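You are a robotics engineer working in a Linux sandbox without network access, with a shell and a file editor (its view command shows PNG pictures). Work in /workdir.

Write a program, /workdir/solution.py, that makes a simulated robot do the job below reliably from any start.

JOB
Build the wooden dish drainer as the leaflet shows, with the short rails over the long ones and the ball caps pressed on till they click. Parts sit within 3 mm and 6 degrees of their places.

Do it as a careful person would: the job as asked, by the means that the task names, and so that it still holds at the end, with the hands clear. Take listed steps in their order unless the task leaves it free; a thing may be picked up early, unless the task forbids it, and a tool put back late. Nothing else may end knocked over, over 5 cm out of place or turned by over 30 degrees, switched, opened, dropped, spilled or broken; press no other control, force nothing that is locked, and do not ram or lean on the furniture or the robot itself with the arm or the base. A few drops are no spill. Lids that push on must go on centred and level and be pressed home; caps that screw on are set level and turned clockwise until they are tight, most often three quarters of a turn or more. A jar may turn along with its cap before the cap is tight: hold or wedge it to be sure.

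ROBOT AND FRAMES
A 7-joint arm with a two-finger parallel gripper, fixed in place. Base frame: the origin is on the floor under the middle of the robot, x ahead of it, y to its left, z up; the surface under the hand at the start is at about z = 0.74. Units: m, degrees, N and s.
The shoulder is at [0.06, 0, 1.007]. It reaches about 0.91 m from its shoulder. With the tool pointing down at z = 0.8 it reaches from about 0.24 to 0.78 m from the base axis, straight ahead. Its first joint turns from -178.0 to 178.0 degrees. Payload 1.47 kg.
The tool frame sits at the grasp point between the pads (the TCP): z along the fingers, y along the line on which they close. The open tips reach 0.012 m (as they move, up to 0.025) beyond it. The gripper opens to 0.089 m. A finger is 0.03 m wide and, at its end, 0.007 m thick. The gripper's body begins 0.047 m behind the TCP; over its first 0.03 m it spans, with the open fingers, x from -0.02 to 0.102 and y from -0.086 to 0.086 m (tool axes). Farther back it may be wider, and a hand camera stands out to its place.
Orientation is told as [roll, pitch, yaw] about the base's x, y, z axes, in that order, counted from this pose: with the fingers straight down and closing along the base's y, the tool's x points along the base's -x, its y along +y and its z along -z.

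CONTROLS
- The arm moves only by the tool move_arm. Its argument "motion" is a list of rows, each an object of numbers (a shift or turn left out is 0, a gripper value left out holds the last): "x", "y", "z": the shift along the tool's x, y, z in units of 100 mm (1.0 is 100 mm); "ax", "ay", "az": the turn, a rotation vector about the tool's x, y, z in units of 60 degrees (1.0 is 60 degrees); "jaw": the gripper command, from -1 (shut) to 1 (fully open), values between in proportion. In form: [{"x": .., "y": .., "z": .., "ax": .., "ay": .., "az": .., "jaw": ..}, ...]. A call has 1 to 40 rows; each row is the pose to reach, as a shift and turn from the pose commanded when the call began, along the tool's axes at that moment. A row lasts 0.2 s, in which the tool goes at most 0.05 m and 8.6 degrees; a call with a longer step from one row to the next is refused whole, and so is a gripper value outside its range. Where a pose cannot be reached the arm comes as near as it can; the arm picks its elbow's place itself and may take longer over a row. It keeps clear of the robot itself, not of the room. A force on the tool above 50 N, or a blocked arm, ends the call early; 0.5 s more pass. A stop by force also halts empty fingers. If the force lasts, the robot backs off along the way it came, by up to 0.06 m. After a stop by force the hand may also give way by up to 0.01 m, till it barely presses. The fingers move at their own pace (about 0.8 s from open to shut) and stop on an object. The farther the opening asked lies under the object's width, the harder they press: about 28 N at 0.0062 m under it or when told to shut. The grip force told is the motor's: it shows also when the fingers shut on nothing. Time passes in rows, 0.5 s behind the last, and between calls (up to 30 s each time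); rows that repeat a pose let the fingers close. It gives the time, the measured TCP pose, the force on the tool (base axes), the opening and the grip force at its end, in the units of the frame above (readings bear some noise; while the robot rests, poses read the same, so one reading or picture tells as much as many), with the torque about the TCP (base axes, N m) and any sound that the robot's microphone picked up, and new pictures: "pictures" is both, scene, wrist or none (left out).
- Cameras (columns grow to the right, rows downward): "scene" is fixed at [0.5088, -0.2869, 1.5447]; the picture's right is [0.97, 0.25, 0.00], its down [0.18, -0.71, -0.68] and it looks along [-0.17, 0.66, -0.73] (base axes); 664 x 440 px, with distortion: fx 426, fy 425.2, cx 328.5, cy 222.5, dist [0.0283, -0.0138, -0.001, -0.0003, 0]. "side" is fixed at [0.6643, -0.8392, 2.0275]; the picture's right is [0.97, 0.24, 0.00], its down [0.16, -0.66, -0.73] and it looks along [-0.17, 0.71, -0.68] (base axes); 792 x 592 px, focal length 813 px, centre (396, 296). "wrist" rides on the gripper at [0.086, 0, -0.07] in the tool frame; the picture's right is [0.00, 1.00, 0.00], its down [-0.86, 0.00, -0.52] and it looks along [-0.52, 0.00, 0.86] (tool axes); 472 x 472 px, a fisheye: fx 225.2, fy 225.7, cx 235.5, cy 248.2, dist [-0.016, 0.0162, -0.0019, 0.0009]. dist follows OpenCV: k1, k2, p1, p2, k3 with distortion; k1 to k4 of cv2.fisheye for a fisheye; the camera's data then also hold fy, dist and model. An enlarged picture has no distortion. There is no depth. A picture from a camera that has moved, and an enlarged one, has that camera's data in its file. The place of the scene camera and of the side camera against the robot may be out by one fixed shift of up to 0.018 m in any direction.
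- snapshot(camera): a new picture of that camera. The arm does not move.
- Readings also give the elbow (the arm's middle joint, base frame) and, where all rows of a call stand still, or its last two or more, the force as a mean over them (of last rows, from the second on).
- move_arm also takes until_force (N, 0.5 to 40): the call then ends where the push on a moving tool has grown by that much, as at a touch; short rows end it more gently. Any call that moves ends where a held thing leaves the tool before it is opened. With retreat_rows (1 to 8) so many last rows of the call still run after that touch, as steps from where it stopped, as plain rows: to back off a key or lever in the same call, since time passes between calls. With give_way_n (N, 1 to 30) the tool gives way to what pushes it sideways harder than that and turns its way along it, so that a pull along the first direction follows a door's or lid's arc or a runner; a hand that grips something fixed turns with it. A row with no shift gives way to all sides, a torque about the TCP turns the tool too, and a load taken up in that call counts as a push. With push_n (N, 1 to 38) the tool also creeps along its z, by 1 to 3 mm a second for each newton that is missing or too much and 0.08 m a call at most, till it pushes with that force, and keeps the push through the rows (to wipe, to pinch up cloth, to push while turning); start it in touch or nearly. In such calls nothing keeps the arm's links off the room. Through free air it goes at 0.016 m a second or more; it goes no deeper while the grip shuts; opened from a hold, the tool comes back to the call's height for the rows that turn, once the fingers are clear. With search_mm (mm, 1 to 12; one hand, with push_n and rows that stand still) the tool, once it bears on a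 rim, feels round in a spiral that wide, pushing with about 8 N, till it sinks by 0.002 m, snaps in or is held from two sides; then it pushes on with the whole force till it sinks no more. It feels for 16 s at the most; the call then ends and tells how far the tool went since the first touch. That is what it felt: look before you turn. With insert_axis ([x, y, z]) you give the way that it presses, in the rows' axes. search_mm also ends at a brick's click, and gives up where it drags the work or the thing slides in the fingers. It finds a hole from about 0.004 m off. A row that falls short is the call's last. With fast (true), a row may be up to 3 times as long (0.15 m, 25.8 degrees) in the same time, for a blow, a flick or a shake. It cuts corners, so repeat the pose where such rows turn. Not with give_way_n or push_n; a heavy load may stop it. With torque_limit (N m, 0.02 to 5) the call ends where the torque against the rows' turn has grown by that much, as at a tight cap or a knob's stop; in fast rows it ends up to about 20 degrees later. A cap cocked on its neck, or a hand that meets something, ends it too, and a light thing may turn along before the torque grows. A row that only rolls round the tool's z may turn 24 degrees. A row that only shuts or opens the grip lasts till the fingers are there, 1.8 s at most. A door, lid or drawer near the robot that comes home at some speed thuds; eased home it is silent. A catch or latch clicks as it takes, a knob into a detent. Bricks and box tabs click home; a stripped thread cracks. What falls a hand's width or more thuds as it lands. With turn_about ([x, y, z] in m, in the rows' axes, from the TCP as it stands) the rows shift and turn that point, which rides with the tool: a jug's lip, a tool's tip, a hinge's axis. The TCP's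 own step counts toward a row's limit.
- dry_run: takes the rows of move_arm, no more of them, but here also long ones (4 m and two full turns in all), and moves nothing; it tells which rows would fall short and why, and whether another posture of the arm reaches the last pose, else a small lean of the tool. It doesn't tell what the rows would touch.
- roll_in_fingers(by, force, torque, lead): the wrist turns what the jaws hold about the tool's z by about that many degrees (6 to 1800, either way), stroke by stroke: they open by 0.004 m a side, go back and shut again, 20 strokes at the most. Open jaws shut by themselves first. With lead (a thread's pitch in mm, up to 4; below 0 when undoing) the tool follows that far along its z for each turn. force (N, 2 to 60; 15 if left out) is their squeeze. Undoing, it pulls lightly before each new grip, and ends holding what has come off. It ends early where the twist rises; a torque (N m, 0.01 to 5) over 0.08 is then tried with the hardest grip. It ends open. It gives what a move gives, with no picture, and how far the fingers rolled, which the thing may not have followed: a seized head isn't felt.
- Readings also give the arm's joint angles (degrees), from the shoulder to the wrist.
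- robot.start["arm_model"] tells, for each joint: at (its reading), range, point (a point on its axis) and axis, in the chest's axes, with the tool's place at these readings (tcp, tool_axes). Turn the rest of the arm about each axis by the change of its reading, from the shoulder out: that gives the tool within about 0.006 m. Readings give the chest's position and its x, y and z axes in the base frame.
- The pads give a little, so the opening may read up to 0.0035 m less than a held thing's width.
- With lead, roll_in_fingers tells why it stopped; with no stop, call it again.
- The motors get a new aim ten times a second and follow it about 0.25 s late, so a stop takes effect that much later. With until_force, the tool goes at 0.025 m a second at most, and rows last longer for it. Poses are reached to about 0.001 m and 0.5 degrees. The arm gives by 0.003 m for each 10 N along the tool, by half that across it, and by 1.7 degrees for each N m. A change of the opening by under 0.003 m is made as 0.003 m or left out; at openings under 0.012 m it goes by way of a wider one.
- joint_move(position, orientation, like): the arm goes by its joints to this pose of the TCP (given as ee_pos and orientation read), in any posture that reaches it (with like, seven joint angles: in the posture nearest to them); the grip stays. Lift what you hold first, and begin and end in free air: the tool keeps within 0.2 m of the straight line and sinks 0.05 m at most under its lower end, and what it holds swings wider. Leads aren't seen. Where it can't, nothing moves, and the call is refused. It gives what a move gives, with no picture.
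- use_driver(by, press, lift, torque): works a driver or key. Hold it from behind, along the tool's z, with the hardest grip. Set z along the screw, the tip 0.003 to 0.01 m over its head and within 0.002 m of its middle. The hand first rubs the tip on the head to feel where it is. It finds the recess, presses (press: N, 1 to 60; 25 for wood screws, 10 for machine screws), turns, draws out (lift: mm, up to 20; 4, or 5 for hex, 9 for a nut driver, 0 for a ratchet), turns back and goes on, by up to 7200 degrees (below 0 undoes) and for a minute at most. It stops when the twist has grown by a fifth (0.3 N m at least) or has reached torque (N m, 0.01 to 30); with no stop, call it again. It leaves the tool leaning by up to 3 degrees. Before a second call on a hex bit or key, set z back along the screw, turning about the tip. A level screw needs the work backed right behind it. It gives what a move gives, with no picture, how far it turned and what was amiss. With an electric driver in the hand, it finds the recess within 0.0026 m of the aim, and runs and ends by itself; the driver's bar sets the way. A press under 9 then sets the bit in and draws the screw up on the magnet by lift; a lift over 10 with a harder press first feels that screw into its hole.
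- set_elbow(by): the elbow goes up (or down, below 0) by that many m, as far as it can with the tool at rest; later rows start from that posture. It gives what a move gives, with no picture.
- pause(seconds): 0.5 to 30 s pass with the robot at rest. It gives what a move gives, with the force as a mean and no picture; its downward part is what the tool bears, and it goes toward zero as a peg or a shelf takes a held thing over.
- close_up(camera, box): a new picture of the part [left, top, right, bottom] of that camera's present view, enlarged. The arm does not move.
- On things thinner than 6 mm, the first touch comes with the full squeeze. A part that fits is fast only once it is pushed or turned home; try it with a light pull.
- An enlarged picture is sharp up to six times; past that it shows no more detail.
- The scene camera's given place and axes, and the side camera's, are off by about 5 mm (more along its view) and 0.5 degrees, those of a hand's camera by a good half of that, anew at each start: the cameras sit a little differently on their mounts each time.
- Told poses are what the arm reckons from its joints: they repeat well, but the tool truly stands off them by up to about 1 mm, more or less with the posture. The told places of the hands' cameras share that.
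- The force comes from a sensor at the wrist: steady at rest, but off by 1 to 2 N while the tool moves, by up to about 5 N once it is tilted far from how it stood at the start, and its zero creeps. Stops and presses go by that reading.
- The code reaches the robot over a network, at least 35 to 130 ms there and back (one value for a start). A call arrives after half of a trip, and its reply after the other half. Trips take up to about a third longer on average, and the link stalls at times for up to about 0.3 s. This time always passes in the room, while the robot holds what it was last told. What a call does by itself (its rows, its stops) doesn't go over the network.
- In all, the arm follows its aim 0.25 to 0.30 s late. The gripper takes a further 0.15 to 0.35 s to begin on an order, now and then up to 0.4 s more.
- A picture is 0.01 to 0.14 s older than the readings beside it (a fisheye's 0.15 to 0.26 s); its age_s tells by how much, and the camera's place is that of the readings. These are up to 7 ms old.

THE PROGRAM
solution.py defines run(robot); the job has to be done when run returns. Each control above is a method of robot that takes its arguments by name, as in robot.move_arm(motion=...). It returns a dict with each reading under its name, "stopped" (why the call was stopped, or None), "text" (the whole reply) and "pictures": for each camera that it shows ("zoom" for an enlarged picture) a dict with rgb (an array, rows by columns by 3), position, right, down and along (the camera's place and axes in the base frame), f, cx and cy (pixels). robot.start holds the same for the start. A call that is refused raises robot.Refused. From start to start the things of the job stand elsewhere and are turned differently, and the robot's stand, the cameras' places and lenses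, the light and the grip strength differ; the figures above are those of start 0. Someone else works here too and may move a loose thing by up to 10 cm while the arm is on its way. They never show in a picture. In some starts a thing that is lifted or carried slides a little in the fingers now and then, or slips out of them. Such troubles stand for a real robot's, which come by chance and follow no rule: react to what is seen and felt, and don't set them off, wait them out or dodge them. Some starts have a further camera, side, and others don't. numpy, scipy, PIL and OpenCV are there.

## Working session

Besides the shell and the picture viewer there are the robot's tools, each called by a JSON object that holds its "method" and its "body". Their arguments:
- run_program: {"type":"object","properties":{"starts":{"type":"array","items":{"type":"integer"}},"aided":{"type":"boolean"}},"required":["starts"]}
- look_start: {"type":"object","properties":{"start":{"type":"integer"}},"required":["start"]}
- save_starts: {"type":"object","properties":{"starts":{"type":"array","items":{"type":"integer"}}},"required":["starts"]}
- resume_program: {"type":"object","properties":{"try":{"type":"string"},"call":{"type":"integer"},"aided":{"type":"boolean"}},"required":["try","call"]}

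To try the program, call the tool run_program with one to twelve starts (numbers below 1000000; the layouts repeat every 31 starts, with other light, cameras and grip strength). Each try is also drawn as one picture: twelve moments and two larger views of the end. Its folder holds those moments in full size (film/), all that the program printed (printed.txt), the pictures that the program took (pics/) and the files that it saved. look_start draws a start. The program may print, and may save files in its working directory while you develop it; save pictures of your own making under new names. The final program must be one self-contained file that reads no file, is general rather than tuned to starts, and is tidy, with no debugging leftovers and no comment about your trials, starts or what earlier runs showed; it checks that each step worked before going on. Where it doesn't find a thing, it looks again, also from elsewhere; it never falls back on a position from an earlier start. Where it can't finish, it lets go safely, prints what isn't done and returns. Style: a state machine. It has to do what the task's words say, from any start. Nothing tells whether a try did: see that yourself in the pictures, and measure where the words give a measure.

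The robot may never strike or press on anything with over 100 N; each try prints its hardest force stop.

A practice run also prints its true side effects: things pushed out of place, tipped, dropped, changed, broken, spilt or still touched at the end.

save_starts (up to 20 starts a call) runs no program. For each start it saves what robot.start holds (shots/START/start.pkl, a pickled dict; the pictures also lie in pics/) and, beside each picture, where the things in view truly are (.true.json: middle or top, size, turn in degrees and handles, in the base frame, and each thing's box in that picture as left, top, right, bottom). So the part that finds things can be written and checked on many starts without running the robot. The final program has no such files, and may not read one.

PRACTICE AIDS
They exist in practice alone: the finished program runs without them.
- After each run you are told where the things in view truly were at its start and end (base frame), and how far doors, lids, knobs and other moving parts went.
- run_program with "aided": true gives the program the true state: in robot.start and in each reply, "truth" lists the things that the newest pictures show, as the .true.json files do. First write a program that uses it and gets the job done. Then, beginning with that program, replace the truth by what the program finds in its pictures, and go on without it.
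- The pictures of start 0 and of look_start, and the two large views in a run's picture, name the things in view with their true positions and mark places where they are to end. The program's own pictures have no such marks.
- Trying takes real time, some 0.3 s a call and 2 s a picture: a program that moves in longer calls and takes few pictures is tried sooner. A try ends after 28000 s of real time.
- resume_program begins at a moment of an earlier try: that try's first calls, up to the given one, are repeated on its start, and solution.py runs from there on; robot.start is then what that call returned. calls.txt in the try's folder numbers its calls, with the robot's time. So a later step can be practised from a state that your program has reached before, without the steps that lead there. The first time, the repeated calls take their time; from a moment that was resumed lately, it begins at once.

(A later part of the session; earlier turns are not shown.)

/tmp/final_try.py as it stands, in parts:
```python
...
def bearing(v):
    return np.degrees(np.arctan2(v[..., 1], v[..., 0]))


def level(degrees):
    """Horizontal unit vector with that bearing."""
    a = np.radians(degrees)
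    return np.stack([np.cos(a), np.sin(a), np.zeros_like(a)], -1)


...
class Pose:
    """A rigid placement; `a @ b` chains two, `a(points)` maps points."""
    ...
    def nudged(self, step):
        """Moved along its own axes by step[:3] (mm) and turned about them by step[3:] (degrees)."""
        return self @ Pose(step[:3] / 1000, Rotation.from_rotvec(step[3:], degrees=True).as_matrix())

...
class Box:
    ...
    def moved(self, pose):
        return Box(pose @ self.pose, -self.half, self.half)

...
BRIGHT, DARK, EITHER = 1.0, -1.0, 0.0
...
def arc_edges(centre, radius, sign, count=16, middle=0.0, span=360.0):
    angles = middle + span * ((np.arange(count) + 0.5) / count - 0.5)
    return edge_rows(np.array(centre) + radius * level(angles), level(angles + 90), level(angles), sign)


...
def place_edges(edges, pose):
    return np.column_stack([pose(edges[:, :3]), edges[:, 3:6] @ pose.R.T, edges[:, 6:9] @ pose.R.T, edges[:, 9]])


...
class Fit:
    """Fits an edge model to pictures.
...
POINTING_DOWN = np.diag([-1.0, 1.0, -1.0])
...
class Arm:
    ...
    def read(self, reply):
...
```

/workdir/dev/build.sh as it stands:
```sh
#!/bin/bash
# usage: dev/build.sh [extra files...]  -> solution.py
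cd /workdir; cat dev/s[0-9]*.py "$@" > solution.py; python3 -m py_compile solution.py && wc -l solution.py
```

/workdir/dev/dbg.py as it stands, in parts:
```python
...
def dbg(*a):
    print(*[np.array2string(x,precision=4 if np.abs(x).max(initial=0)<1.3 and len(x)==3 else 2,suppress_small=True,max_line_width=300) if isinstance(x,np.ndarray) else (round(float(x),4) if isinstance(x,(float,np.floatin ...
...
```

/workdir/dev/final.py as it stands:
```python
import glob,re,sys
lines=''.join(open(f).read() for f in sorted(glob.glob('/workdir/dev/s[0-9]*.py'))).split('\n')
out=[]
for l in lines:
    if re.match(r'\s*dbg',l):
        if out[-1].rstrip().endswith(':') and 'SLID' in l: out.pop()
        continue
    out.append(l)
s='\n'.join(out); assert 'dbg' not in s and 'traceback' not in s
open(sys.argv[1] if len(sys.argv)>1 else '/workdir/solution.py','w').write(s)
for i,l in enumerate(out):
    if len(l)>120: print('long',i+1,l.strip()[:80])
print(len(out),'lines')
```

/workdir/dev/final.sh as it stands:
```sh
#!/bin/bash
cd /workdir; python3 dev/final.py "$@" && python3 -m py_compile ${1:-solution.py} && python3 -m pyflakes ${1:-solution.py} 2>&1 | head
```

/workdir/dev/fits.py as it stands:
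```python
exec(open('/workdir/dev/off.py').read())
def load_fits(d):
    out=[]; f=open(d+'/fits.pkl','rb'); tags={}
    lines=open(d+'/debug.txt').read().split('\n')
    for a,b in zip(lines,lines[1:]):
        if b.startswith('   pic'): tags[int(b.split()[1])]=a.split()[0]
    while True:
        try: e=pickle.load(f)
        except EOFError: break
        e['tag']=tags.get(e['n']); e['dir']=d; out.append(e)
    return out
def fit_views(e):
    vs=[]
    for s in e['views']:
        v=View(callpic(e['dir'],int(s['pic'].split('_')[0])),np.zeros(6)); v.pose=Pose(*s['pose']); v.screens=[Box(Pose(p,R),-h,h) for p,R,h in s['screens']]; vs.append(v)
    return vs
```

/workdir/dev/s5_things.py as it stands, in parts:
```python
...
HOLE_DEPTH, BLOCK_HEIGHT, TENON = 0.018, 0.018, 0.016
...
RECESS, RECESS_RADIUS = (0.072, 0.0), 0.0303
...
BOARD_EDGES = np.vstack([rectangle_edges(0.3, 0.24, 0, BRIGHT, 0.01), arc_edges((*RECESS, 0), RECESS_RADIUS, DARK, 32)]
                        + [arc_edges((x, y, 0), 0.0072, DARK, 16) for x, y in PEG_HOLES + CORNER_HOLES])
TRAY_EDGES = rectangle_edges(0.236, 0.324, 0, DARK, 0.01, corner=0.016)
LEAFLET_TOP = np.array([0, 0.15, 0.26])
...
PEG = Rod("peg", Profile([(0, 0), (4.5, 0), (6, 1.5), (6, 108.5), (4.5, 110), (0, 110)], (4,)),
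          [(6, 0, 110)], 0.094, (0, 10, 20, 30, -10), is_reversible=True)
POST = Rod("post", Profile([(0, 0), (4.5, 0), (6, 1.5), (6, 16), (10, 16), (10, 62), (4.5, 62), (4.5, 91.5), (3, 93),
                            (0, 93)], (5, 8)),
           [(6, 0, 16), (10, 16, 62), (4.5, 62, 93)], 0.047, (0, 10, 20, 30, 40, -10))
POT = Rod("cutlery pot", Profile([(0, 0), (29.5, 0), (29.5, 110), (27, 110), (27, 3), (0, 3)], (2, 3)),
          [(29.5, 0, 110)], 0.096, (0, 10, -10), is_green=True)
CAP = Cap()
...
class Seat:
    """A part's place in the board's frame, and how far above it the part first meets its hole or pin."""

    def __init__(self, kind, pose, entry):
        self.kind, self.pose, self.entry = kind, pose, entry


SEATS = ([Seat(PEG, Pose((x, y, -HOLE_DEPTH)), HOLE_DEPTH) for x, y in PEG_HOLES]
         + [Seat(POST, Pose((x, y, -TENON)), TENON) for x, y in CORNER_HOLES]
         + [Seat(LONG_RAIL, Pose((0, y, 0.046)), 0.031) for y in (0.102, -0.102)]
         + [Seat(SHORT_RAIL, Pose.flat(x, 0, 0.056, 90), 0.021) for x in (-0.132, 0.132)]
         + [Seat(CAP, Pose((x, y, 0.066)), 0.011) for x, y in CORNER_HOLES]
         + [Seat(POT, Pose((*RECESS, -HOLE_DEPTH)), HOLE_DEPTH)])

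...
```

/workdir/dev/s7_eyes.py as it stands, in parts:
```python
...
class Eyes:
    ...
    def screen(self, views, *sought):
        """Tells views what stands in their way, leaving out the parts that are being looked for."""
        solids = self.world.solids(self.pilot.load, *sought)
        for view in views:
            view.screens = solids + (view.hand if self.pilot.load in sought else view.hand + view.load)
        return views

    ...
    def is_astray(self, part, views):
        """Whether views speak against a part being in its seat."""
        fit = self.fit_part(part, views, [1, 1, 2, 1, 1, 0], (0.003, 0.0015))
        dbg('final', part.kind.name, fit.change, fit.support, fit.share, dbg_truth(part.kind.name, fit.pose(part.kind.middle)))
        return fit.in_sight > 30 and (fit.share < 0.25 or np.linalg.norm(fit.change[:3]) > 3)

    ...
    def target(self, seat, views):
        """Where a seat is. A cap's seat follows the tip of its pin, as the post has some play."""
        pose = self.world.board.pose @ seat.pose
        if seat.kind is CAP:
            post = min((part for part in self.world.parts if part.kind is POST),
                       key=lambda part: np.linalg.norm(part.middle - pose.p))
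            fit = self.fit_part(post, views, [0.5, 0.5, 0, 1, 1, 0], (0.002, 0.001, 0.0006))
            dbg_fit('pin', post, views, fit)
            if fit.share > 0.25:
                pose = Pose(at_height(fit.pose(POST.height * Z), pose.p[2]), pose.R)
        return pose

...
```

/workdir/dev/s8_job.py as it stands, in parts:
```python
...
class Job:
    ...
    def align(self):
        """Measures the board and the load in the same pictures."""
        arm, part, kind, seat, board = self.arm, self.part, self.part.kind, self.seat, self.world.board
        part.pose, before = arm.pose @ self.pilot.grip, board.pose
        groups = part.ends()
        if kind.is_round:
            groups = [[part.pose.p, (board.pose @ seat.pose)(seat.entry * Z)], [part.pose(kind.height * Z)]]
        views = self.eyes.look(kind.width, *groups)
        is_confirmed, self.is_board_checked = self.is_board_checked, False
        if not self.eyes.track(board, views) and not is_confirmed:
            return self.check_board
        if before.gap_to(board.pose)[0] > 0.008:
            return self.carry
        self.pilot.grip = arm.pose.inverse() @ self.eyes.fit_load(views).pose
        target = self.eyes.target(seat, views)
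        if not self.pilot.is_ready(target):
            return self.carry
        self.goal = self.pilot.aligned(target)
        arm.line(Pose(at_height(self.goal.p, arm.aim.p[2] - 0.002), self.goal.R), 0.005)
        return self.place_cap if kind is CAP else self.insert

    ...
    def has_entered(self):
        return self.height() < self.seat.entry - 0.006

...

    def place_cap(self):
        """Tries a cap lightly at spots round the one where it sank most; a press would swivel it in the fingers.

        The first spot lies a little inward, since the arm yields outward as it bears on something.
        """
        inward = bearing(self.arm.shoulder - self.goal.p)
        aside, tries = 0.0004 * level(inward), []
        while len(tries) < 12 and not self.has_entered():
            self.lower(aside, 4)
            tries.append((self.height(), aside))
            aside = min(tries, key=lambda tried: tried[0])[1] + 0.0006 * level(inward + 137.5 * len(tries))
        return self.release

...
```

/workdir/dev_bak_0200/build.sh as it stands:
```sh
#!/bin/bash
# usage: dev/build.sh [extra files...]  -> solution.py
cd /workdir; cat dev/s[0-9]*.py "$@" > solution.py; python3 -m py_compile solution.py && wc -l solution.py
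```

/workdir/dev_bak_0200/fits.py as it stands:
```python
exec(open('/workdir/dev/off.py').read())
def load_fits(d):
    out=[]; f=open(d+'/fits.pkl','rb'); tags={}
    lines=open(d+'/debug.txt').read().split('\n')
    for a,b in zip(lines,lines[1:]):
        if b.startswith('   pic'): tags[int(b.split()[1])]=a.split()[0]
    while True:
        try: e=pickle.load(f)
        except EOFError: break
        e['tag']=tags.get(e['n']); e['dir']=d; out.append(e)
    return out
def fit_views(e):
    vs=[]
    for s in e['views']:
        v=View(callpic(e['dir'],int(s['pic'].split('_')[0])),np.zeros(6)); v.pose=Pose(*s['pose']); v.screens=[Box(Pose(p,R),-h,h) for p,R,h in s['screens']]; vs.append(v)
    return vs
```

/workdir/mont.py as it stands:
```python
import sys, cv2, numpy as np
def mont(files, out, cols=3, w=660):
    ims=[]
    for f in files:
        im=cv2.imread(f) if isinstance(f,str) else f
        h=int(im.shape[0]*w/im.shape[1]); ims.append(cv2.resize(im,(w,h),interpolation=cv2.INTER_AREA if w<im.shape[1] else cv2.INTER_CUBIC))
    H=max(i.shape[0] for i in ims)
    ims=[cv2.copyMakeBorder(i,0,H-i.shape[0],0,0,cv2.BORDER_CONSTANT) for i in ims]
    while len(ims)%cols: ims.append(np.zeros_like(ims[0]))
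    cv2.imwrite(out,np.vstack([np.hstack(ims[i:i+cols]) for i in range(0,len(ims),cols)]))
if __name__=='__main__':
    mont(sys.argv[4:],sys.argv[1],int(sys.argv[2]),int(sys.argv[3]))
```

View /workdir/v/a.png

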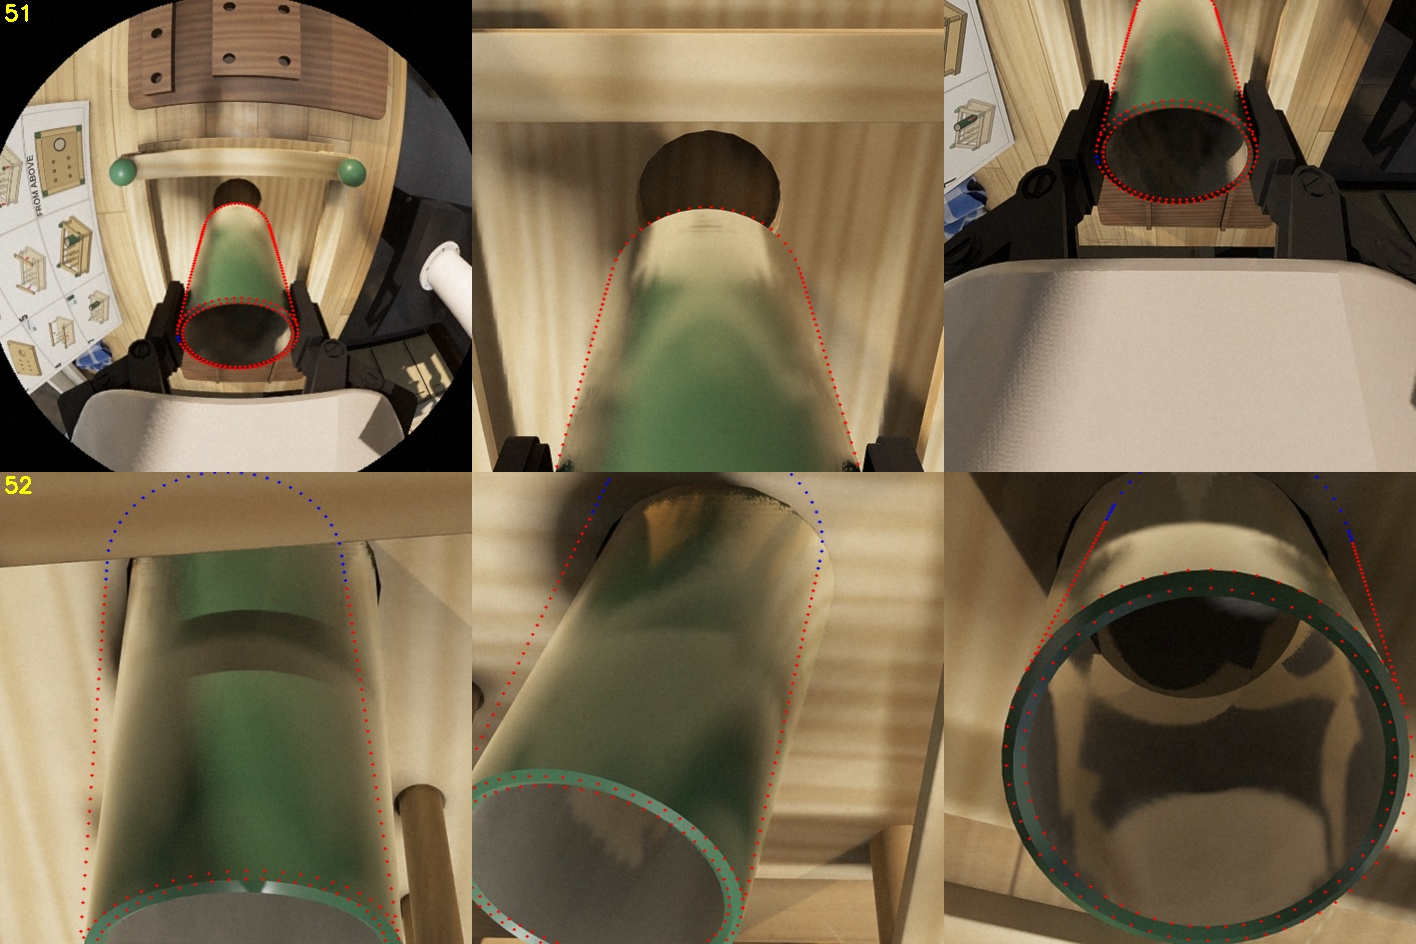

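```bash
cd /workdir; cat dev/off.py | head -40; cat > dev/t17.py <<'EOF'
exec(open('/workdir/dev/fits.py').read())
import glob,sys
def true_board(truth,guess):
    rods=[np.array(t['centre']) for t in truth if t['name'] in ('plate peg','corner post')]
    seats=[s for s in SEATS if s.kind in (PEG,POST)]
    def res(v):
        P=guess.nudged(np.array([v[0],v[1],0,0,0,v[2]])); out=[]
        for r in rods: out+=list(min([(r-P(s.pose.p))[:2]*1000 for s in seats],key=np.linalg.norm))
        return out
    v=least_squares(res,[0,0,0]).x
    return guess.nudged(np.array([v[0],v[1],0,0,0,v[2]]))
A=[];Bq=[];C=[]
for d in sorted(glob.glob('/workdir/runs/017*')+glob.glob('/workdir/runs/02[45]*')+glob.glob('/workdir/runs/032*')):
    es=[e for e in load_fits(d) if e['kind']=='cutlery pot' and e['tag']=='stayed']
    if not es: continue
    e=es[0]; vs=fit_views(e)
    st=eval(open(d+'/states.txt').read().strip().split('\n')[-1]); B=Pose(*st['bases'][0])
    T=true_board(e['truth'],B)
    pot=[t for t in e['truth'] if 'pot' in t['name']][0]; fit=Pose(*e['fit'])
    poterr=(fit(POT.middle)-np.array(pot['centre']))[:2]*1000
    for v in vs: v.screens=v.screens+[b.moved(fit) for b in POT.boxes]
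    rails=[s for s in SEATS if not s.kind.is_round]
    full=np.vstack([BOARD_EDGES]+[place_edges(s.kind.top_edges,s.pose) for s in rails])
    out=[]
    for edges,sp in ((full,[2,2,0,0,0,.5]),(BOARD_EDGES,[2,2,0,0,0,.5]),(arc_edges((*RECESS,0),RECESS_RADIUS,DARK,96),[2,2,0,0,0,0])):
        f=Fit(lambda eye:edges,B,vs,sp,(0.003,0.002,0.001))
        err=(f.pose((*RECESS,0))-T((*RECESS,0)))[:2]*1000-poterr
        R=Rotation.from_euler('xyz',e['tool'][1],degrees=True).as_matrix()@POINTING_DOWN
        out.append((np.r_[err,0]@R)[:2])
    A.append(out)
    print(d[-12:],'poterr',poterr.round(1),np.round(out,1).tolist(),f.support,round(f.share,2))
A=np.array(A); print('mean',A.mean(0).round(2).tolist(),'sd',A.std(0).round(2).tolist())
EOF
python3 dev/t17.py
```

```text
import pickle,sys,glob
sys.path.insert(0,'/workdir')
from mont import mont
for f in sorted(glob.glob('/workdir/dev/s[0-9]*.py')): exec(compile(open(f).read(),f,'exec'))
dbg=lambda *a:None
dbg_fit=dbg
def rect(v,pose,xr,yr,res,grid=0.02):
    u,w=np.meshgrid(np.arange(*xr,res),np.arange(yr[1],yr[0],-res))
    im=np.nan_to_num(v.sample(pose(np.stack([u,w,0*u],-1))))[...,::-1].astype(np.uint8).copy()
    if grid:
        ov=im.copy()
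        for g in np.arange(np.ceil(xr[0]/grid)*grid,xr[1],grid):
            k=int(round((g-xr[0])/res)); cv2.line(ov,(k,0),(k,9999),(255,128,0),1); cv2.putText(im,f'{g*1000:.0f}',(k,10),0,.33,(0,255,255)); cv2.putText(ov,f'{g*1000:.0f}',(k,10),0,.33,(0,255,255))
        for g in np.arange(np.ceil(yr[0]/grid)*grid,yr[1],grid):
            k=int(round((yr[1]-g)/res)); cv2.line(ov,(0,k),(9999,k),(255,128,0),1); cv2.putText(im,f'{g*1000:.0f}',(0,k),0,.33,(0,255,255)); cv2.putText(ov,f'{g*1000:.0f}',(0,k),0,.33,(0,255,255))
        im=cv2.addWeighted(im,.65,ov,.35,0)
    return im
def truth(r,name): return [t for t in r['truth'] if name in t['name']]
def draw(v,edges,pose=None,scale=2,col=(0,0,255),im=None):
    if im is None: im=cv2.resize(v.rgb[...,::-1].astype(np.uint8),None,fx=scale,fy=scale,interpolation=cv2.INTER_CUBIC)
    P=edges[:,:3] if pose is None else pose(edges[:,:3])
    for u in (v.project(P)+.5)*scale-.5:
        if np.all(np.abs(u)<5000): cv2.circle(im,(int(u[0]*16),int(u[1]*16)),16,col,-1,cv2.LINE_AA,4)
    return im
import json
def loadpic(path):
    j=json.load(open(path+'.json')); j['rgb']=cv2.imread(path+'.png')[...,::-1]; return j
import os,functools
@functools.lru_cache(None)
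def picmap(d):
    calls=[int(l.split()[0]) for l in open(d+'/calls.txt') if 'snapshot' in l or 'close_up' in l]
    files=sorted((f[:-4] for f in os.listdir(d+'/pics') if f.endswith('.png') and not f.startswith('000')),key=lambda f:int(f.split('_')[0]))
    return dict(zip(calls,files))
def callpic(d,n): return loadpic(d+'/pics/'+picmap(d)[n])
/017_start33 poterr [-0.1  0.9] [[0.9, -0.7], [0.8, -0.4], [0.8, -0.4]] 88 0.79
/017_start35 poterr [ 0.1 -0.3] [[0.4, -0.9], [-0.2, -0.3], [-0.5, -0.2]] 90 0.79
/017_start36 poterr [ 0.4 -0.2] [[0.7, -1.0], [0.7, -1.1], [0.7, -1.1]] 100 0.86
/017_start37 poterr [-0.  -0.3] [[0.6, -0.7], [-0.1, -0.2], [-0.3, -0.1]] 89 0.84
/017_start38 poterr [-0.2  0. ] [[0.5, -0.1], [0.5, 0.4], [0.4, 0.4]] 96 0.84
/017_start39 poterr [ 0.4 -0.7] [[0.3, -0.6], [-0.2, 0.1], [-0.3, 0.2]] 95 0.83
/024_start93 poterr [-0.3 -0.7] [[0.0, 0.8], [0.2, 0.6], [0.2, 0.5]] 80 0.74
/024_start94 poterr [-0.2 -0.1] [[0.8, -0.5], [-0.0, 0.2], [-0.2, 0.3]] 92 0.81
/024_start95 poterr [-0.5  0.2] [[0.4, -0.9], [0.2, -0.5], [0.0, -0.4]] 82 0.76
/024_start96 poterr [ 0.3 -0.8] [[0.7, -0.7], [0.5, -0.1], [0.4, -0.1]] 96 0.81
/024_start97 poterr [ 0.6 -0.3] [[0.7, -0.6], [-0.1, 0.1], [-0.3, 0.2]] 103 0.9
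/024_start98 poterr [ 0.4 -0.1] [[-0.3, 0.3], [-0.2, 0.2], [-0.2, 0.2]] 92 0.79
025_start100 poterr [-1.   0.1] [[1.4, -0.3], [1.4, 0.1], [1.2, 0.2]] 94 0.82
025_start101 poterr [ 1.  -0.5] [[0.4, -0.3], [0.4, 0.2], [0.3, 0.2]] 101 0.87
025_start102 poterr [-0.1 -0.3] [[0.4, 0.4], [0.2, 0.2], [0.3, 0.2]] 82 0.76
025_start103 poterr [0.7 0.3] [[-0.3, -0.1], [-0.3, -0.4], [-0.3, -0.4]] 86 0.78
025_start104 poterr [-0.6  0.5] [[1.9, 0.3], [0.9, 0.6], [0.9, 0.6]] 90 0.79
/025_start99 poterr [-0.6 -0.4] [[1.2, -0.9], [0.4, -0.5], [0.2, -0.4]] 89 0.78
032_start124 poterr [ 0.6 -1.1] [[0.4, -0.4], [0.5, -0.4], [0.5, -0.4]] 92 0.84
032_start125 poterr [0.4 1.2] [[1.0, 0.0], [0.8, 0.2], [-0.0, 0.5]] 92 0.81
032_start127 poterr [-0.5  1.2] [[1.5, -0.1], [1.1, 1.0], [1.2, 1.0]] 65 0.57
032_start130 poterr [0.3 0.5] [[0.7, 0.1], [0.5, 0.5], [0.4, 0.5]] 90 0.83
032_start134 poterr [-0.2 -0.3] [[0.2, 0.1], [0.3, -0.0], [0.3, -0.1]] 80 0.74
032_start135 poterr [ 0.3 -0.6] [[1.6, -1.1], [0.6, -0.2], [0.4, -0.2]] 90 0.78
mean [[0.68, -0.33], [0.37, 0.01], [0.26, 0.04]] sd [[0.55, 0.49], [0.43, 0.44], [0.47, 0.44]]
```

```bash
cd /workdir; cat dev/ed.py; python3 - <<'EOF'
def sub(f,a,b):
    s=open(f).read(); assert s.count(a)==1,(f,a,s.count(a)); open(f,'w').write(s.replace(a,b))
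T='dev/s5_things.py'; E='dev/s7_eyes.py'; J='dev/s8_job.py'
sub(T,'''    """A part's place in the board's frame, and how far above it the part first meets its hole or pin."""

    def __init__(self, kind, pose, entry):
        self.kind, self.pose, self.entry = kind, pose, entry
''','''    """A part's place in the board's frame.

    The part first meets its hole or pin `entry` above that place, and may catch on an edge for `lead_in` from there.
    """

    def __init__(self, kind, pose, entry, lead_in=0.006):
        self.kind, self.pose, self.entry, self.lead_in = kind, pose, entry, lead_in
''')
sub(T,"[Seat(POT, Pose((*RECESS, -HOLE_DEPTH)), HOLE_DEPTH)])","[Seat(POT, Pose((*RECESS, -HOLE_DEPTH)), HOLE_DEPTH, 0.01)])")
sub(T,"TRAY_EDGES = ","RECESS_EDGES = arc_edges(HOLE_DEPTH * Z, RECESS_RADIUS, DARK, 96)\nTRAY_EDGES = ")
sub(E,'''        """Where a seat is. A cap's seat follows the tip of its pin, as the post has some play."""
        pose = self.world.board.pose @ seat.pose
''','''        """Where a seat is. The pot's follows the rim of the recess, and a cap's the tip of its pin."""
        pose = self.world.board.pose @ seat.pose
        if seat.kind is POT:
            fit = Fit(lambda eye: RECESS_EDGES, pose, self.screen(views), [2, 2, 0, 0, 0, 0], (0.003, 0.002, 0.001))
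            dbg('recess', fit.change, fit.support, fit.share)
            if fit.share > 0.4:
                pose = fit.pose
''')
sub(E,"fit.share < 0.25 or np.linalg.norm(fit.change[:3]) > 3)","fit.share < 0.25 or np.hypot(*fit.change[:2]) > 3 or fit.change[2] > 3)")
sub(J,"return self.place_cap if kind is CAP else self.insert","return self.feel_in if kind in (CAP, POT) else self.insert")
sub(J,"self.seat.entry - 0.006","self.seat.entry - self.seat.lead_in")
sub(J,'''    def place_cap(self):
        """Tries a cap lightly at spots round the one where it sank most; a press would swivel it in the fingers.

        The first spot lies a little inward, since the arm yields outward as it bears on something.
        """
        inward = bearing(self.arm.shoulder - self.goal.p)
''','''    def feel_in(self):
        """Tries the load lightly at spots round the one where it sank most.

        A press would swivel a cap in the fingers, and would not guide the pot. The first spot lies a little inward,
        since the arm yields outward as it bears on something.
        """
        inward, stride = bearing(self.arm.shoulder - self.goal.p), 0.0006 if self.part.kind is CAP else 0.0012
''')
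sub(J,"+ 0.0006 * level(inward + 137.5","+ stride * level(inward + 137.5")
EOF
grep -n "place_cap" dev/*.py; for n in 124 125 127 130 134 135; do echo "## $n"; awk '/== place_cap/{p=1;printf "\ncap:"} /== release/{p=0} p&&/^in /{sub(/^in[^[]*/,""); printf " %s",substr($0,1,index($0,"]"))}' runs/032_start$n/debug.txt; echo; done; sed -n 1,60p dev/s2_view.py
```

```text
def sub(path, old, new, n=1):
    path='/workdir/dev/'+path
    s=open(path).read(); assert s.count(old)>=1,(path,old); assert n==0 or s.count(old)==1,(path,old,s.count(old))
    open(path,'w').write(s.replace(old,new))
def between(path,a,b,new):
    path='/workdir/dev/'+path
    s=open(path).read(); i=s.index(a); j=s.index(b,i+1) if b else len(s); open(path,'w').write(s[:i]+new+s[j:])
## 124

cap: [-0.01  0.07  7.9 ] [0.99 0.27 8.3 ] [0.0875 0.0667 0.1036]
cap: [0.23 0.34 8.59] [0.93 0.84 8.69] [-0.47  0.84  8.49] [-0.07  0.04  8.69] [0.2345 1.237  0.1917]
cap: [-0.7428 -0.5077  0.6218]
cap: [-0.1   0.66  8.84] [0.2958 0.3623 0.7372]
## 125

cap: [-0.51  0.09  8.68] [0.7887 0.0905 0.476 ]
cap: [0.07 0.58 8.74] [ 0.57 -0.32  7.64] [-0.0275 -0.5164 -0.0571]
cap: [0.0705 0.2114 0.5239]
cap: [-0.178  -0.0524  0.4441]
## 127

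cap: [-0.22  0.34  7.97] [0.6762 0.8421 0.2747]
cap: [ 0.1111 -0.3373  0.2694]
cap: [-0.5141 -0.0208  1.1033]
cap: [-0.17  0.37  8.13] [0.23 0.37 8.13] [-0.57  0.17  7.83] [-0.366  -0.0323 -0.2697]
## 130

cap: [-0.54 -0.06  8.09] [0.46 0.14 7.79] [-0.2435  0.2369  0.1889]
cap: [-0.0832  0.6114  0.134 ]
cap: [-0.266   0.1357  0.1799]
cap: [0.19 0.1  8.85] [0.79 0.5  8.65] [0.3889 0.503  0.5469]
## 134

cap: [-0.2264 -0.2907 -0.0201]
cap: [0.1  0.04 7.82] [ 0.5952 -0.4648 -0.4801]
cap: [-0.1446  0.1909  0.3848]
cap: [ 0.53 -0.43  8.73] [ 1.43 -0.23  7.93] [0.1318 0.1721 1.1275]
## 135

cap: [0.1379 0.1368 0.0789]
cap: [-0.09 -0.53  8.22] [ 0.61 -0.73  7.72] [ 0.007  -0.1333  0.3159]
cap: [ 0.4  -0.18  8.33] [ 0.6005 -0.2752  0.6348]
cap: [ 0.31 -0.17  8.54] [ 0.7081 -0.9721  1.0408]


# ---------------------------------------------------------------- pictures

class View:
    """A picture with its camera. `fix` corrects the camera's told place (see Pose.nudged)."""

    def __init__(self, picture, fix):
        self.rgb = picture["rgb"].astype(np.float32)
        self.height, self.width = self.rgb.shape[:2]
        axes = np.array([picture[k] for k in ("right", "down", "along")]).T
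        self.told = Pose(picture["position"], Rotation.from_matrix(axes).as_matrix())
        self.pose = self.told.nudged(fix)
        self.focal = np.array([picture["f"], picture.get("fy", picture["f"])])
        self.centre = np.array([picture["cx"], picture["cy"]])
        self.model = picture.get("model")
        self.dist = picture.get("dist")
        self.screens = []

    @property
    def eye(self):
        return self.pose.p

    def project(self, points):
        q = (np.asarray(points) - self.eye) @ self.pose.R
        xy, depth = q[..., :2], q[..., 2:]
        if self.model == "fisheye":
            radius = np.linalg.norm(xy, axis=-1, keepdims=True) + 1e-12
            theta = np.minimum(np.arctan2(radius, depth), 1.7)
            xy = xy / radius * theta * np.polyval([*self.dist[::-1], 1], theta ** 2)
        else:
            xy = np.clip(xy / np.maximum(depth, 1e-6), -20, 20)
            if self.model:
                k1, k2, p1, p2, k3 = self.dist
                r2 = np.minimum(np.sum(xy ** 2, -1, keepdims=True), 1.5)
                slant = np.array([p2, p1])
                xy = xy * (np.polyval([k3, k2, k1, 1], r2) + 2 * (xy @ slant)[..., None]) + r2 * slant
        return xy * self.focal + self.centre

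    def rays(self, pixels):
        """Unit rays (base frame) through pixels."""
        xy = (np.asarray(pixels, float) - self.centre) / self.focal
        if self.model == "fisheye":
            radius = np.linalg.norm(xy, axis=-1, keepdims=True) + 1e-12
            theta = radius
            for _ in range(5):
                theta = radius / np.polyval([*self.dist[::-1], 1], theta ** 2)
            q = np.concatenate([xy / radius * np.sin(theta), np.cos(theta)], -1)
        else:
            if self.model:
                xy = cv2.undistortPoints(xy.reshape(-1, 1, 2), np.eye(3), np.array(self.dist)).reshape(xy.shape)
            q = np.concatenate([xy, np.ones_like(xy[..., :1])], -1)
        return unit(q) @ self.pose.R.T

    def on_plane(self, pixels, z):
        rays = self.rays(pixels)
        return self.eye + rays * (z - self.eye[2]) / np.minimum(rays[..., 2:], -1e-6)

    def inside(self, pixels):
        ok = np.all((pixels >= 1) & (pixels <= [self.width - 2, self.height - 2]), -1)
```

```bash
cd /workdir; dev/build.sh dev/dbg.py; dev/final.sh /tmp/final.py; python3 - <<'EOF'
import ast,builtins
src=open('/tmp/final.py').read(); tree=ast.parse(src)
# unused locals
for fn in ast.walk(tree):
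    if isinstance(fn,ast.FunctionDef):
        st={};ld=set()
        for n in ast.walk(fn):
            if isinstance(n,ast.Name):
                (st.setdefault(n.id,n.lineno) if isinstance(n.ctx,ast.Store) else ld.add(n.id))
        for a in fn.args.args: st.setdefault(a.arg,a.lineno)
        for k,l in st.items():
            if k not in ld and k not in('_','self'): print('unused local',fn.name,k,l)
names={n.id for n in ast.walk(tree) if isinstance(n,ast.Name) and isinstance(n.ctx,ast.Load)}
attrs={n.attr for n in ast.walk(tree) if isinstance(n,ast.Attribute) and isinstance(n.ctx,ast.Load)}
for n in ast.walk(tree):
    if isinstance(n,(ast.FunctionDef,ast.ClassDef)) and n.name not in names|attrs and not n.name.startswith('__'): print('unused def',n.name)
    if isinstance(n,ast.Attribute) and isinstance(n.ctx,ast.Store) and n.attr not in attrs: print('unused attr',n.attr,n.lineno)
for n in tree.body:
    if isinstance(n,ast.Assign):
        for t in ast.walk(n):
            if isinstance(t,ast.Name) and isinstance(t.ctx,ast.Store) and t.id not in names: print('unused global',t.id)
EOF
```

```text
2267 solution.py
2138 lines
python3.13: No module named pyflakes
unused local edges eye 817
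unused local outline eye 823
unused local approach cost 1880
unused local push stopped 1913
unused local set_down stopped 1942
unused local lower stopped 1993
unused attr torque 511
```

{"method": "run_program", "body": {"starts": [126,128,129,131,132,133], "aided": true}}

```text
start 126: the program ran to its end; ended at 1171 s after 595 calls; force stops 0; side effects: drainer knob3 on the floor; picture: runs/033_start126/film.png
truly, at the start (base frame, m): drilled drainer board middle [0.526, 0.03, 0.752], turned -93.0 degrees; plate peg middle [0.46, -0.195, 0.807], turned -90.0 degrees; plate peg middle [0.46, -0.265, 0.807], turned -90.0 degrees; plate peg middle [0.46, -0.335, 0.807], turned -90.0 degrees; plate peg middle [0.52, -0.195, 0.807], turned -90.0 degrees; plate peg middle [0.52, -0.265, 0.807], turned -90.0 degrees; plate peg middle [0.52, -0.335, 0.807], turned -90.0 degrees; corner post middle [0.6, -0.178, 0.8], turned -90.0 degrees; corner post middle [0.6, -0.236, 0.8], turned -90.0 degrees; corner post middle [0.6, -0.294, 0.8], turned -90.0 degrees; corner post middle [0.6, -0.352, 0.8], turned -90.0 degrees; long rail middle [0.467, 0.478, 0.767], turned 4.0 degrees; short rail middle [0.472, 0.422, 0.767], turned 4.0 degrees; long rail middle [0.476, 0.367, 0.767], turned 4.0 degrees; short rail middle [0.481, 0.311, 0.767], turned 4.0 degrees; cutlery pot middle [0.369, -0.3, 0.807], turned 162.0 degrees
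truly, at the end (base frame, m): drilled drainer board middle [0.526, 0.03, 0.752], turned -93.0 degrees; plate peg middle [0.568, 0.072, 0.801], turned -3.0 degrees; plate peg middle [0.49, 0.12, 0.801], turned -48.0 degrees; plate peg middle [0.486, 0.032, 0.801], turned 12.0 degrees; plate peg middle [0.57, 0.116, 0.801], turned -48.0 degrees; plate peg middle [0.565, 0.028, 0.801], turned -3.0 degrees; plate peg middle [0.488, 0.076, 0.801], turned -3.0 degrees; corner post middle [0.635, 0.156, 0.794], turned -3.0 degrees; corner post middle [0.621, -0.107, 0.794], turned -33.0 degrees; corner post middle [0.431, 0.167, 0.794], turned 86.0 degrees; corner post middle [0.417, -0.096, 0.794], turned -78.0 degrees; long rail middle [0.424, 0.035, 0.815], turned 87.0 degrees; short rail middle [0.519, -0.102, 0.825], turned -3.0 degrees; long rail middle [0.628, 0.025, 0.815], turned -93.0 degrees; short rail middle [0.533, 0.162, 0.825], turned -3.0 degrees; cutlery pot middle [0.369, -0.3, 0.807], turned 162.0 degrees
Not done: 4 x ball cap, 1 x cutlery pot still to be fitted (a ball cap cannot be found).

start 128: the program ran to its end; ended at 849 s after 491 calls; force stops 0; side effects: none; picture: runs/033_start128/film.png
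truly, at the start (base frame, m): drilled drainer board middle [0.437, 0.092, 0.752], turned -86.0 degrees; plate peg middle [0.41, -0.145, 0.807], turned -90.0 degrees; plate peg middle [0.41, -0.215, 0.807], turned -90.0 degrees; plate peg middle [0.41, -0.285, 0.807], turned -90.0 degrees; plate peg middle [0.47, -0.145, 0.807], turned -90.0 degrees; plate peg middle [0.47, -0.215, 0.807], turned -90.0 degrees; plate peg middle [0.47, -0.285, 0.807], turned -90.0 degrees; corner post middle [0.55, -0.128, 0.8], turned -90.0 degrees; corner post middle [0.55, -0.186, 0.8], turned -90.0 degrees; corner post middle [0.55, -0.244, 0.8], turned -90.0 degrees; corner post middle [0.55, -0.302, 0.8], turned -90.0 degrees; long rail middle [0.434, 0.522, 0.767], turned -9.0 degrees; short rail middle [0.426, 0.466, 0.767], turned -9.0 degrees; long rail middle [0.417, 0.411, 0.767], turned -9.0 degrees; short rail middle [0.408, 0.356, 0.767], turned -9.0 degrees; cutlery pot middle [0.343, -0.219, 0.807], turned -54.0 degrees
truly, at the end (base frame, m): drilled drainer board middle [0.437, 0.092, 0.752], turned -86.0 degrees; plate peg middle [0.47, 0.182, 0.801], turned -58.0 degrees; plate peg middle [0.477, 0.095, 0.801], turned -26.0 degrees; plate peg middle [0.393, 0.132, 0.801], turned 4.0 degrees; plate peg middle [0.473, 0.139, 0.801], turned -10.0 degrees; plate peg middle [0.39, 0.176, 0.801], turned -25.0 degrees; plate peg middle [0.397, 0.088, 0.801], turned 4.0 degrees; corner post middle [0.528, 0.231, 0.794], turned 5.0 degrees; corner post middle [0.549, -0.032, 0.794], turned -40.0 degrees; corner post middle [0.325, 0.215, 0.794], turned 94.0 degrees; corner post middle [0.346, -0.048, 0.794], turned -70.0 degrees; long rail middle [0.335, 0.084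, 0.815], turned -85.0 degrees; short rail middle [0.447, -0.04, 0.825], turned 4.0 degrees; long rail middle [0.539, 0.1, 0.815], turned -86.0 degrees; short rail middle [0.426, 0.224, 0.825], turned 5.0 degrees; cutlery pot middle [0.442, 0.019, 0.801], turned -94.0 degrees
The dish drainer is built.

start 129: the program ran to its end; ended at 1262 s after 693 calls; force stops 0; side effects: none; picture: runs/033_start129/film.png
truly, at the start (base frame, m): drilled drainer board middle [0.423, 0.454, 0.752], turned -48.0 degrees; plate peg middle [0.569, 0.223, 0.807], turned -45.0 degrees; plate peg middle [0.619, 0.173, 0.807], turned -45.0 degrees; plate peg middle [0.668, 0.124, 0.807], turned -45.0 degrees; plate peg middle [0.612, 0.265, 0.807], turned -45.0 degrees; plate peg middle [0.661, 0.216, 0.807], turned -45.0 degrees; plate peg middle [0.711, 0.166, 0.807], turned -45.0 degrees; corner post middle [0.656, 0.334, 0.8], turned -45.0 degrees; corner post middle [0.697, 0.293, 0.8], turned -45.0 degrees; corner post middle [0.738, 0.252, 0.8], turned -45.0 degrees; corner post middle [0.779, 0.211, 0.8], turned -45.0 degrees; long rail middle [0.125, 0.752, 0.767], turned 43.0 degrees; short rail middle [0.163, 0.712, 0.767], turned 43.0 degrees; long rail middle [0.201, 0.671, 0.767], turned 43.0 degrees; short rail middle [0.24, 0.63, 0.767], turned 43.0 degrees; cutlery pot middle [0.584, 0.085, 0.807], turned 114.0 degrees
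truly, at the end (base frame, m): drilled drainer board middle [0.423, 0.454, 0.752], turned -48.0 degrees; plate peg middle [0.423, 0.513, 0.801], turned 25.0 degrees; plate peg middle [0.334, 0.492, 0.801], turned -18.0 degrees; plate peg middle [0.393, 0.427, 0.801], turned 42.0 degrees; plate peg middle [0.393, 0.546, 0.801], turned -18.0 degrees; plate peg middle [0.453, 0.48, 0.801], turned 42.0 degrees; plate peg middle [0.364, 0.459, 0.801], turned 95.0 degrees; corner post middle [0.41, 0.62, 0.794], turned 43.0 degrees; corner post middle [0.587, 0.424, 0.794], turned 28.0 degrees; corner post middle [0.259, 0.483, 0.794], turned 23.0 degrees; corner post middle [0.436, 0.288, 0.794], turned 43.0 degrees; long rail middle [0.347, 0.386, 0.815], turned 132.0 degrees; short rail middle [0.163, 0.712, 0.767], turned 43.0 degrees; long rail middle [0.499, 0.523, 0.815], turned 132.0 degrees; short rail middle [0.615, 0.22, 0.772], turned 0.0 degrees; cutlery pot middle [0.584, 0.085, 0.807], turned 114.0 degrees
Not done: 2 x short rail, 4 x ball cap, 1 x cutlery pot still to be fitted (a short rail cannot be brought into a good hold).

start 131: the program ran to its end; ended at 820 s after 472 calls; force stops 0; side effects: none; picture: runs/033_start131/film.png
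truly, at the start (base frame, m): drilled drainer board middle [0.474, 0.413, 0.752], turned -49.0 degrees; plate peg middle [0.605, 0.187, 0.807], turned -45.0 degrees; plate peg middle [0.654, 0.138, 0.807], turned -45.0 degrees; plate peg middle [0.704, 0.088, 0.807], turned -45.0 degrees; plate peg middle [0.647, 0.23, 0.807], turned -45.0 degrees; plate peg middle [0.697, 0.18, 0.807], turned -45.0 degrees; plate peg middle [0.746, 0.131, 0.807], turned -45.0 degrees; corner post middle [0.692, 0.298, 0.8], turned -45.0 degrees; corner post middle [0.733, 0.257, 0.8], turned -45.0 degrees; corner post middle [0.774, 0.216, 0.8], turned -45.0 degrees; corner post middle [0.815, 0.175, 0.8], turned -45.0 degrees; long rail middle [0.17, 0.682, 0.767], turned 41.0 degrees; short rail middle [0.207, 0.64, 0.767], turned 41.0 degrees; long rail middle [0.243, 0.597, 0.767], turned 41.0 degrees; short rail middle [0.28, 0.555, 0.767], turned 41.0 degrees; cutlery pot middle [0.633, 0.032, 0.807], turned -45.0 degrees
truly, at the end (base frame, m): drilled drainer board middle [0.474, 0.413, 0.752], turned -49.0 degrees; plate peg middle [0.476, 0.472, 0.801], turned 41.0 degrees; plate peg middle [0.386, 0.453, 0.801], turned -4.0 degrees; plate peg middle [0.443, 0.387, 0.801], turned 41.0 degrees; plate peg middle [0.447, 0.506, 0.801], turned -4.0 degrees; plate peg middle [0.504, 0.439, 0.801], turned 40.0 degrees; plate peg middle [0.415, 0.42, 0.801], turned 56.0 degrees; corner post middle [0.465, 0.58, 0.794], turned 86.0 degrees; corner post middle [0.638, 0.38, 0.794], turned -20.0 degrees; corner post middle [0.311, 0.447, 0.794], turned -50.0 degrees; corner post middle [0.483, 0.246, 0.794], turned -94.0 degrees; long rail middle [0.397, 0.347, 0.815],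 turned 131.0 degrees; short rail middle [0.56, 0.313, 0.825], turned 41.0 degrees; long rail middle [0.552, 0.48, 0.815], turned 131.0 degrees; short rail middle [0.388, 0.513, 0.825], turned 41.0 degrees; cutlery pot middle [0.522, 0.358, 0.801], turned -94.0 degrees
The dish drainer is built.

start 132: the program ran to its end; ended at 890 s after 484 calls; force stops 0; side effects: none; picture: runs/033_start132/film.png
truly, at the start (base frame, m): drilled drainer board middle [0.38, 0.507, 0.752], turned -38.0 degrees; plate peg middle [0.499, 0.293, 0.807], turned -45.0 degrees; plate peg middle [0.548, 0.244, 0.807], turned -45.0 degrees; plate peg middle [0.598, 0.194, 0.807], turned -45.0 degrees; plate peg middle [0.541, 0.336, 0.807], turned -45.0 degrees; plate peg middle [0.59, 0.286, 0.807], turned -45.0 degrees; plate peg middle [0.64, 0.237, 0.807], turned -45.0 degrees; corner post middle [0.586, 0.404, 0.8], turned -45.0 degrees; corner post middle [0.627, 0.363, 0.8], turned -45.0 degrees; corner post middle [0.668, 0.322, 0.8], turned -45.0 degrees; corner post middle [0.709, 0.281, 0.8], turned -45.0 degrees; long rail middle [0.041, 0.748, 0.767], turned 46.0 degrees; short rail middle [0.081, 0.709, 0.767], turned 46.0 degrees; long rail middle [0.121, 0.669, 0.767], turned 46.0 degrees; short rail middle [0.161, 0.63, 0.767], turned 46.0 degrees; cutlery pot middle [0.543, 0.164, 0.807], turned -77.0 degrees
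truly, at the end (base frame, m): drilled drainer board middle [0.38, 0.507, 0.752], turned -38.0 degrees; plate peg middle [0.37, 0.566, 0.801], turned 37.0 degrees; plate peg middle [0.286, 0.53, 0.801], turned -53.0 degrees; plate peg middle [0.356, 0.476, 0.801], turned 52.0 degrees; plate peg middle [0.335, 0.593, 0.801], turned -8.0 degrees; plate peg middle [0.405, 0.539, 0.801], turned 37.0 degrees; plate peg middle [0.321, 0.503, 0.801], turned 52.0 degrees; corner post middle [0.339, 0.669, 0.794], turned 56.0 degrees; corner post middle [0.547, 0.507, 0.794], turned 82.0 degrees; corner post middle [0.213, 0.508, 0.794], turned 54.0 degrees; corner post middle [0.422, 0.346, 0.794], turned -39.0 degrees; long rail middle [0.317, 0.427, 0.815], turned 142.0 degrees; short rail middle [0.484, 0.426, 0.825], turned 52.0 degrees; long rail middle [0.443, 0.588, 0.815], turned 142.0 degrees; short rail middle [0.276, 0.588, 0.825], turned 52.0 degrees; cutlery pot middle [0.437, 0.463, 0.801], turned -129.0 degrees
The dish drainer is built.

start 133: the program ran to its end; ended at 923 s after 522 calls; force stops 0; side effects: none; picture: runs/033_start133/film.png
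truly, at the start (base frame, m): drilled drainer board middle [0.32, 0.48, 0.752], turned -51.0 degrees; plate peg middle [0.499, 0.293, 0.807], turned -45.0 degrees; plate peg middle [0.548, 0.244, 0.807], turned -45.0 degrees; plate peg middle [0.598, 0.194, 0.807], turned -45.0 degrees; plate peg middle [0.541, 0.336, 0.807], turned -45.0 degrees; plate peg middle [0.59, 0.286, 0.807], turned -45.0 degrees; plate peg middle [0.64, 0.237, 0.807], turned -45.0 degrees; corner post middle [0.586, 0.404, 0.8], turned -45.0 degrees; corner post middle [0.627, 0.363, 0.8], turned -45.0 degrees; corner post middle [0.668, 0.322, 0.8], turned -45.0 degrees; corner post middle [0.709, 0.281, 0.8], turned -45.0 degrees; long rail middle [0.051, 0.762, 0.767], turned 42.0 degrees; short rail middle [0.088, 0.721, 0.767], turned 42.0 degrees; long rail middle [0.125, 0.679, 0.767], turned 42.0 degrees; short rail middle [0.162, 0.637, 0.767], turned 42.0 degrees; cutlery pot middle [0.528, 0.181, 0.807], turned 105.0 degrees
truly, at the end (base frame, m): drilled drainer board middle [0.32, 0.48, 0.752], turned -50.0 degrees; plate peg middle [0.294, 0.574, 0.801], turned -5.0 degrees; plate peg middle [0.351, 0.506, 0.801], turned -4.0 degrees; plate peg middle [0.261, 0.489, 0.801], turned 44.0 degrees; plate peg middle [0.323, 0.54, 0.801], turned 25.0 degrees; plate peg middle [0.233, 0.523, 0.801], turned -8.0 degrees; plate peg middle [0.289, 0.455, 0.801], turned 40.0 degrees; corner post middle [0.315, 0.647, 0.794], turned 59.0 degrees; corner post middle [0.483, 0.444, 0.794], turned 25.0 degrees; corner post middle [0.157, 0.518, 0.794], turned 28.0 degrees; corner post middle [0.325, 0.314, 0.794], turned -96.0 degrees; long rail middle [0.241, 0.416, 0.815],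 turned 129.0 degrees; short rail middle [0.404, 0.379, 0.825], turned -141.0 degrees; long rail middle [0.399, 0.546, 0.815], turned 129.0 degrees; short rail middle [0.236, 0.583, 0.825], turned 40.0 degrees; cutlery pot middle [0.367, 0.424, 0.801], turned -145.0 degrees
The dish drainer is built.
```

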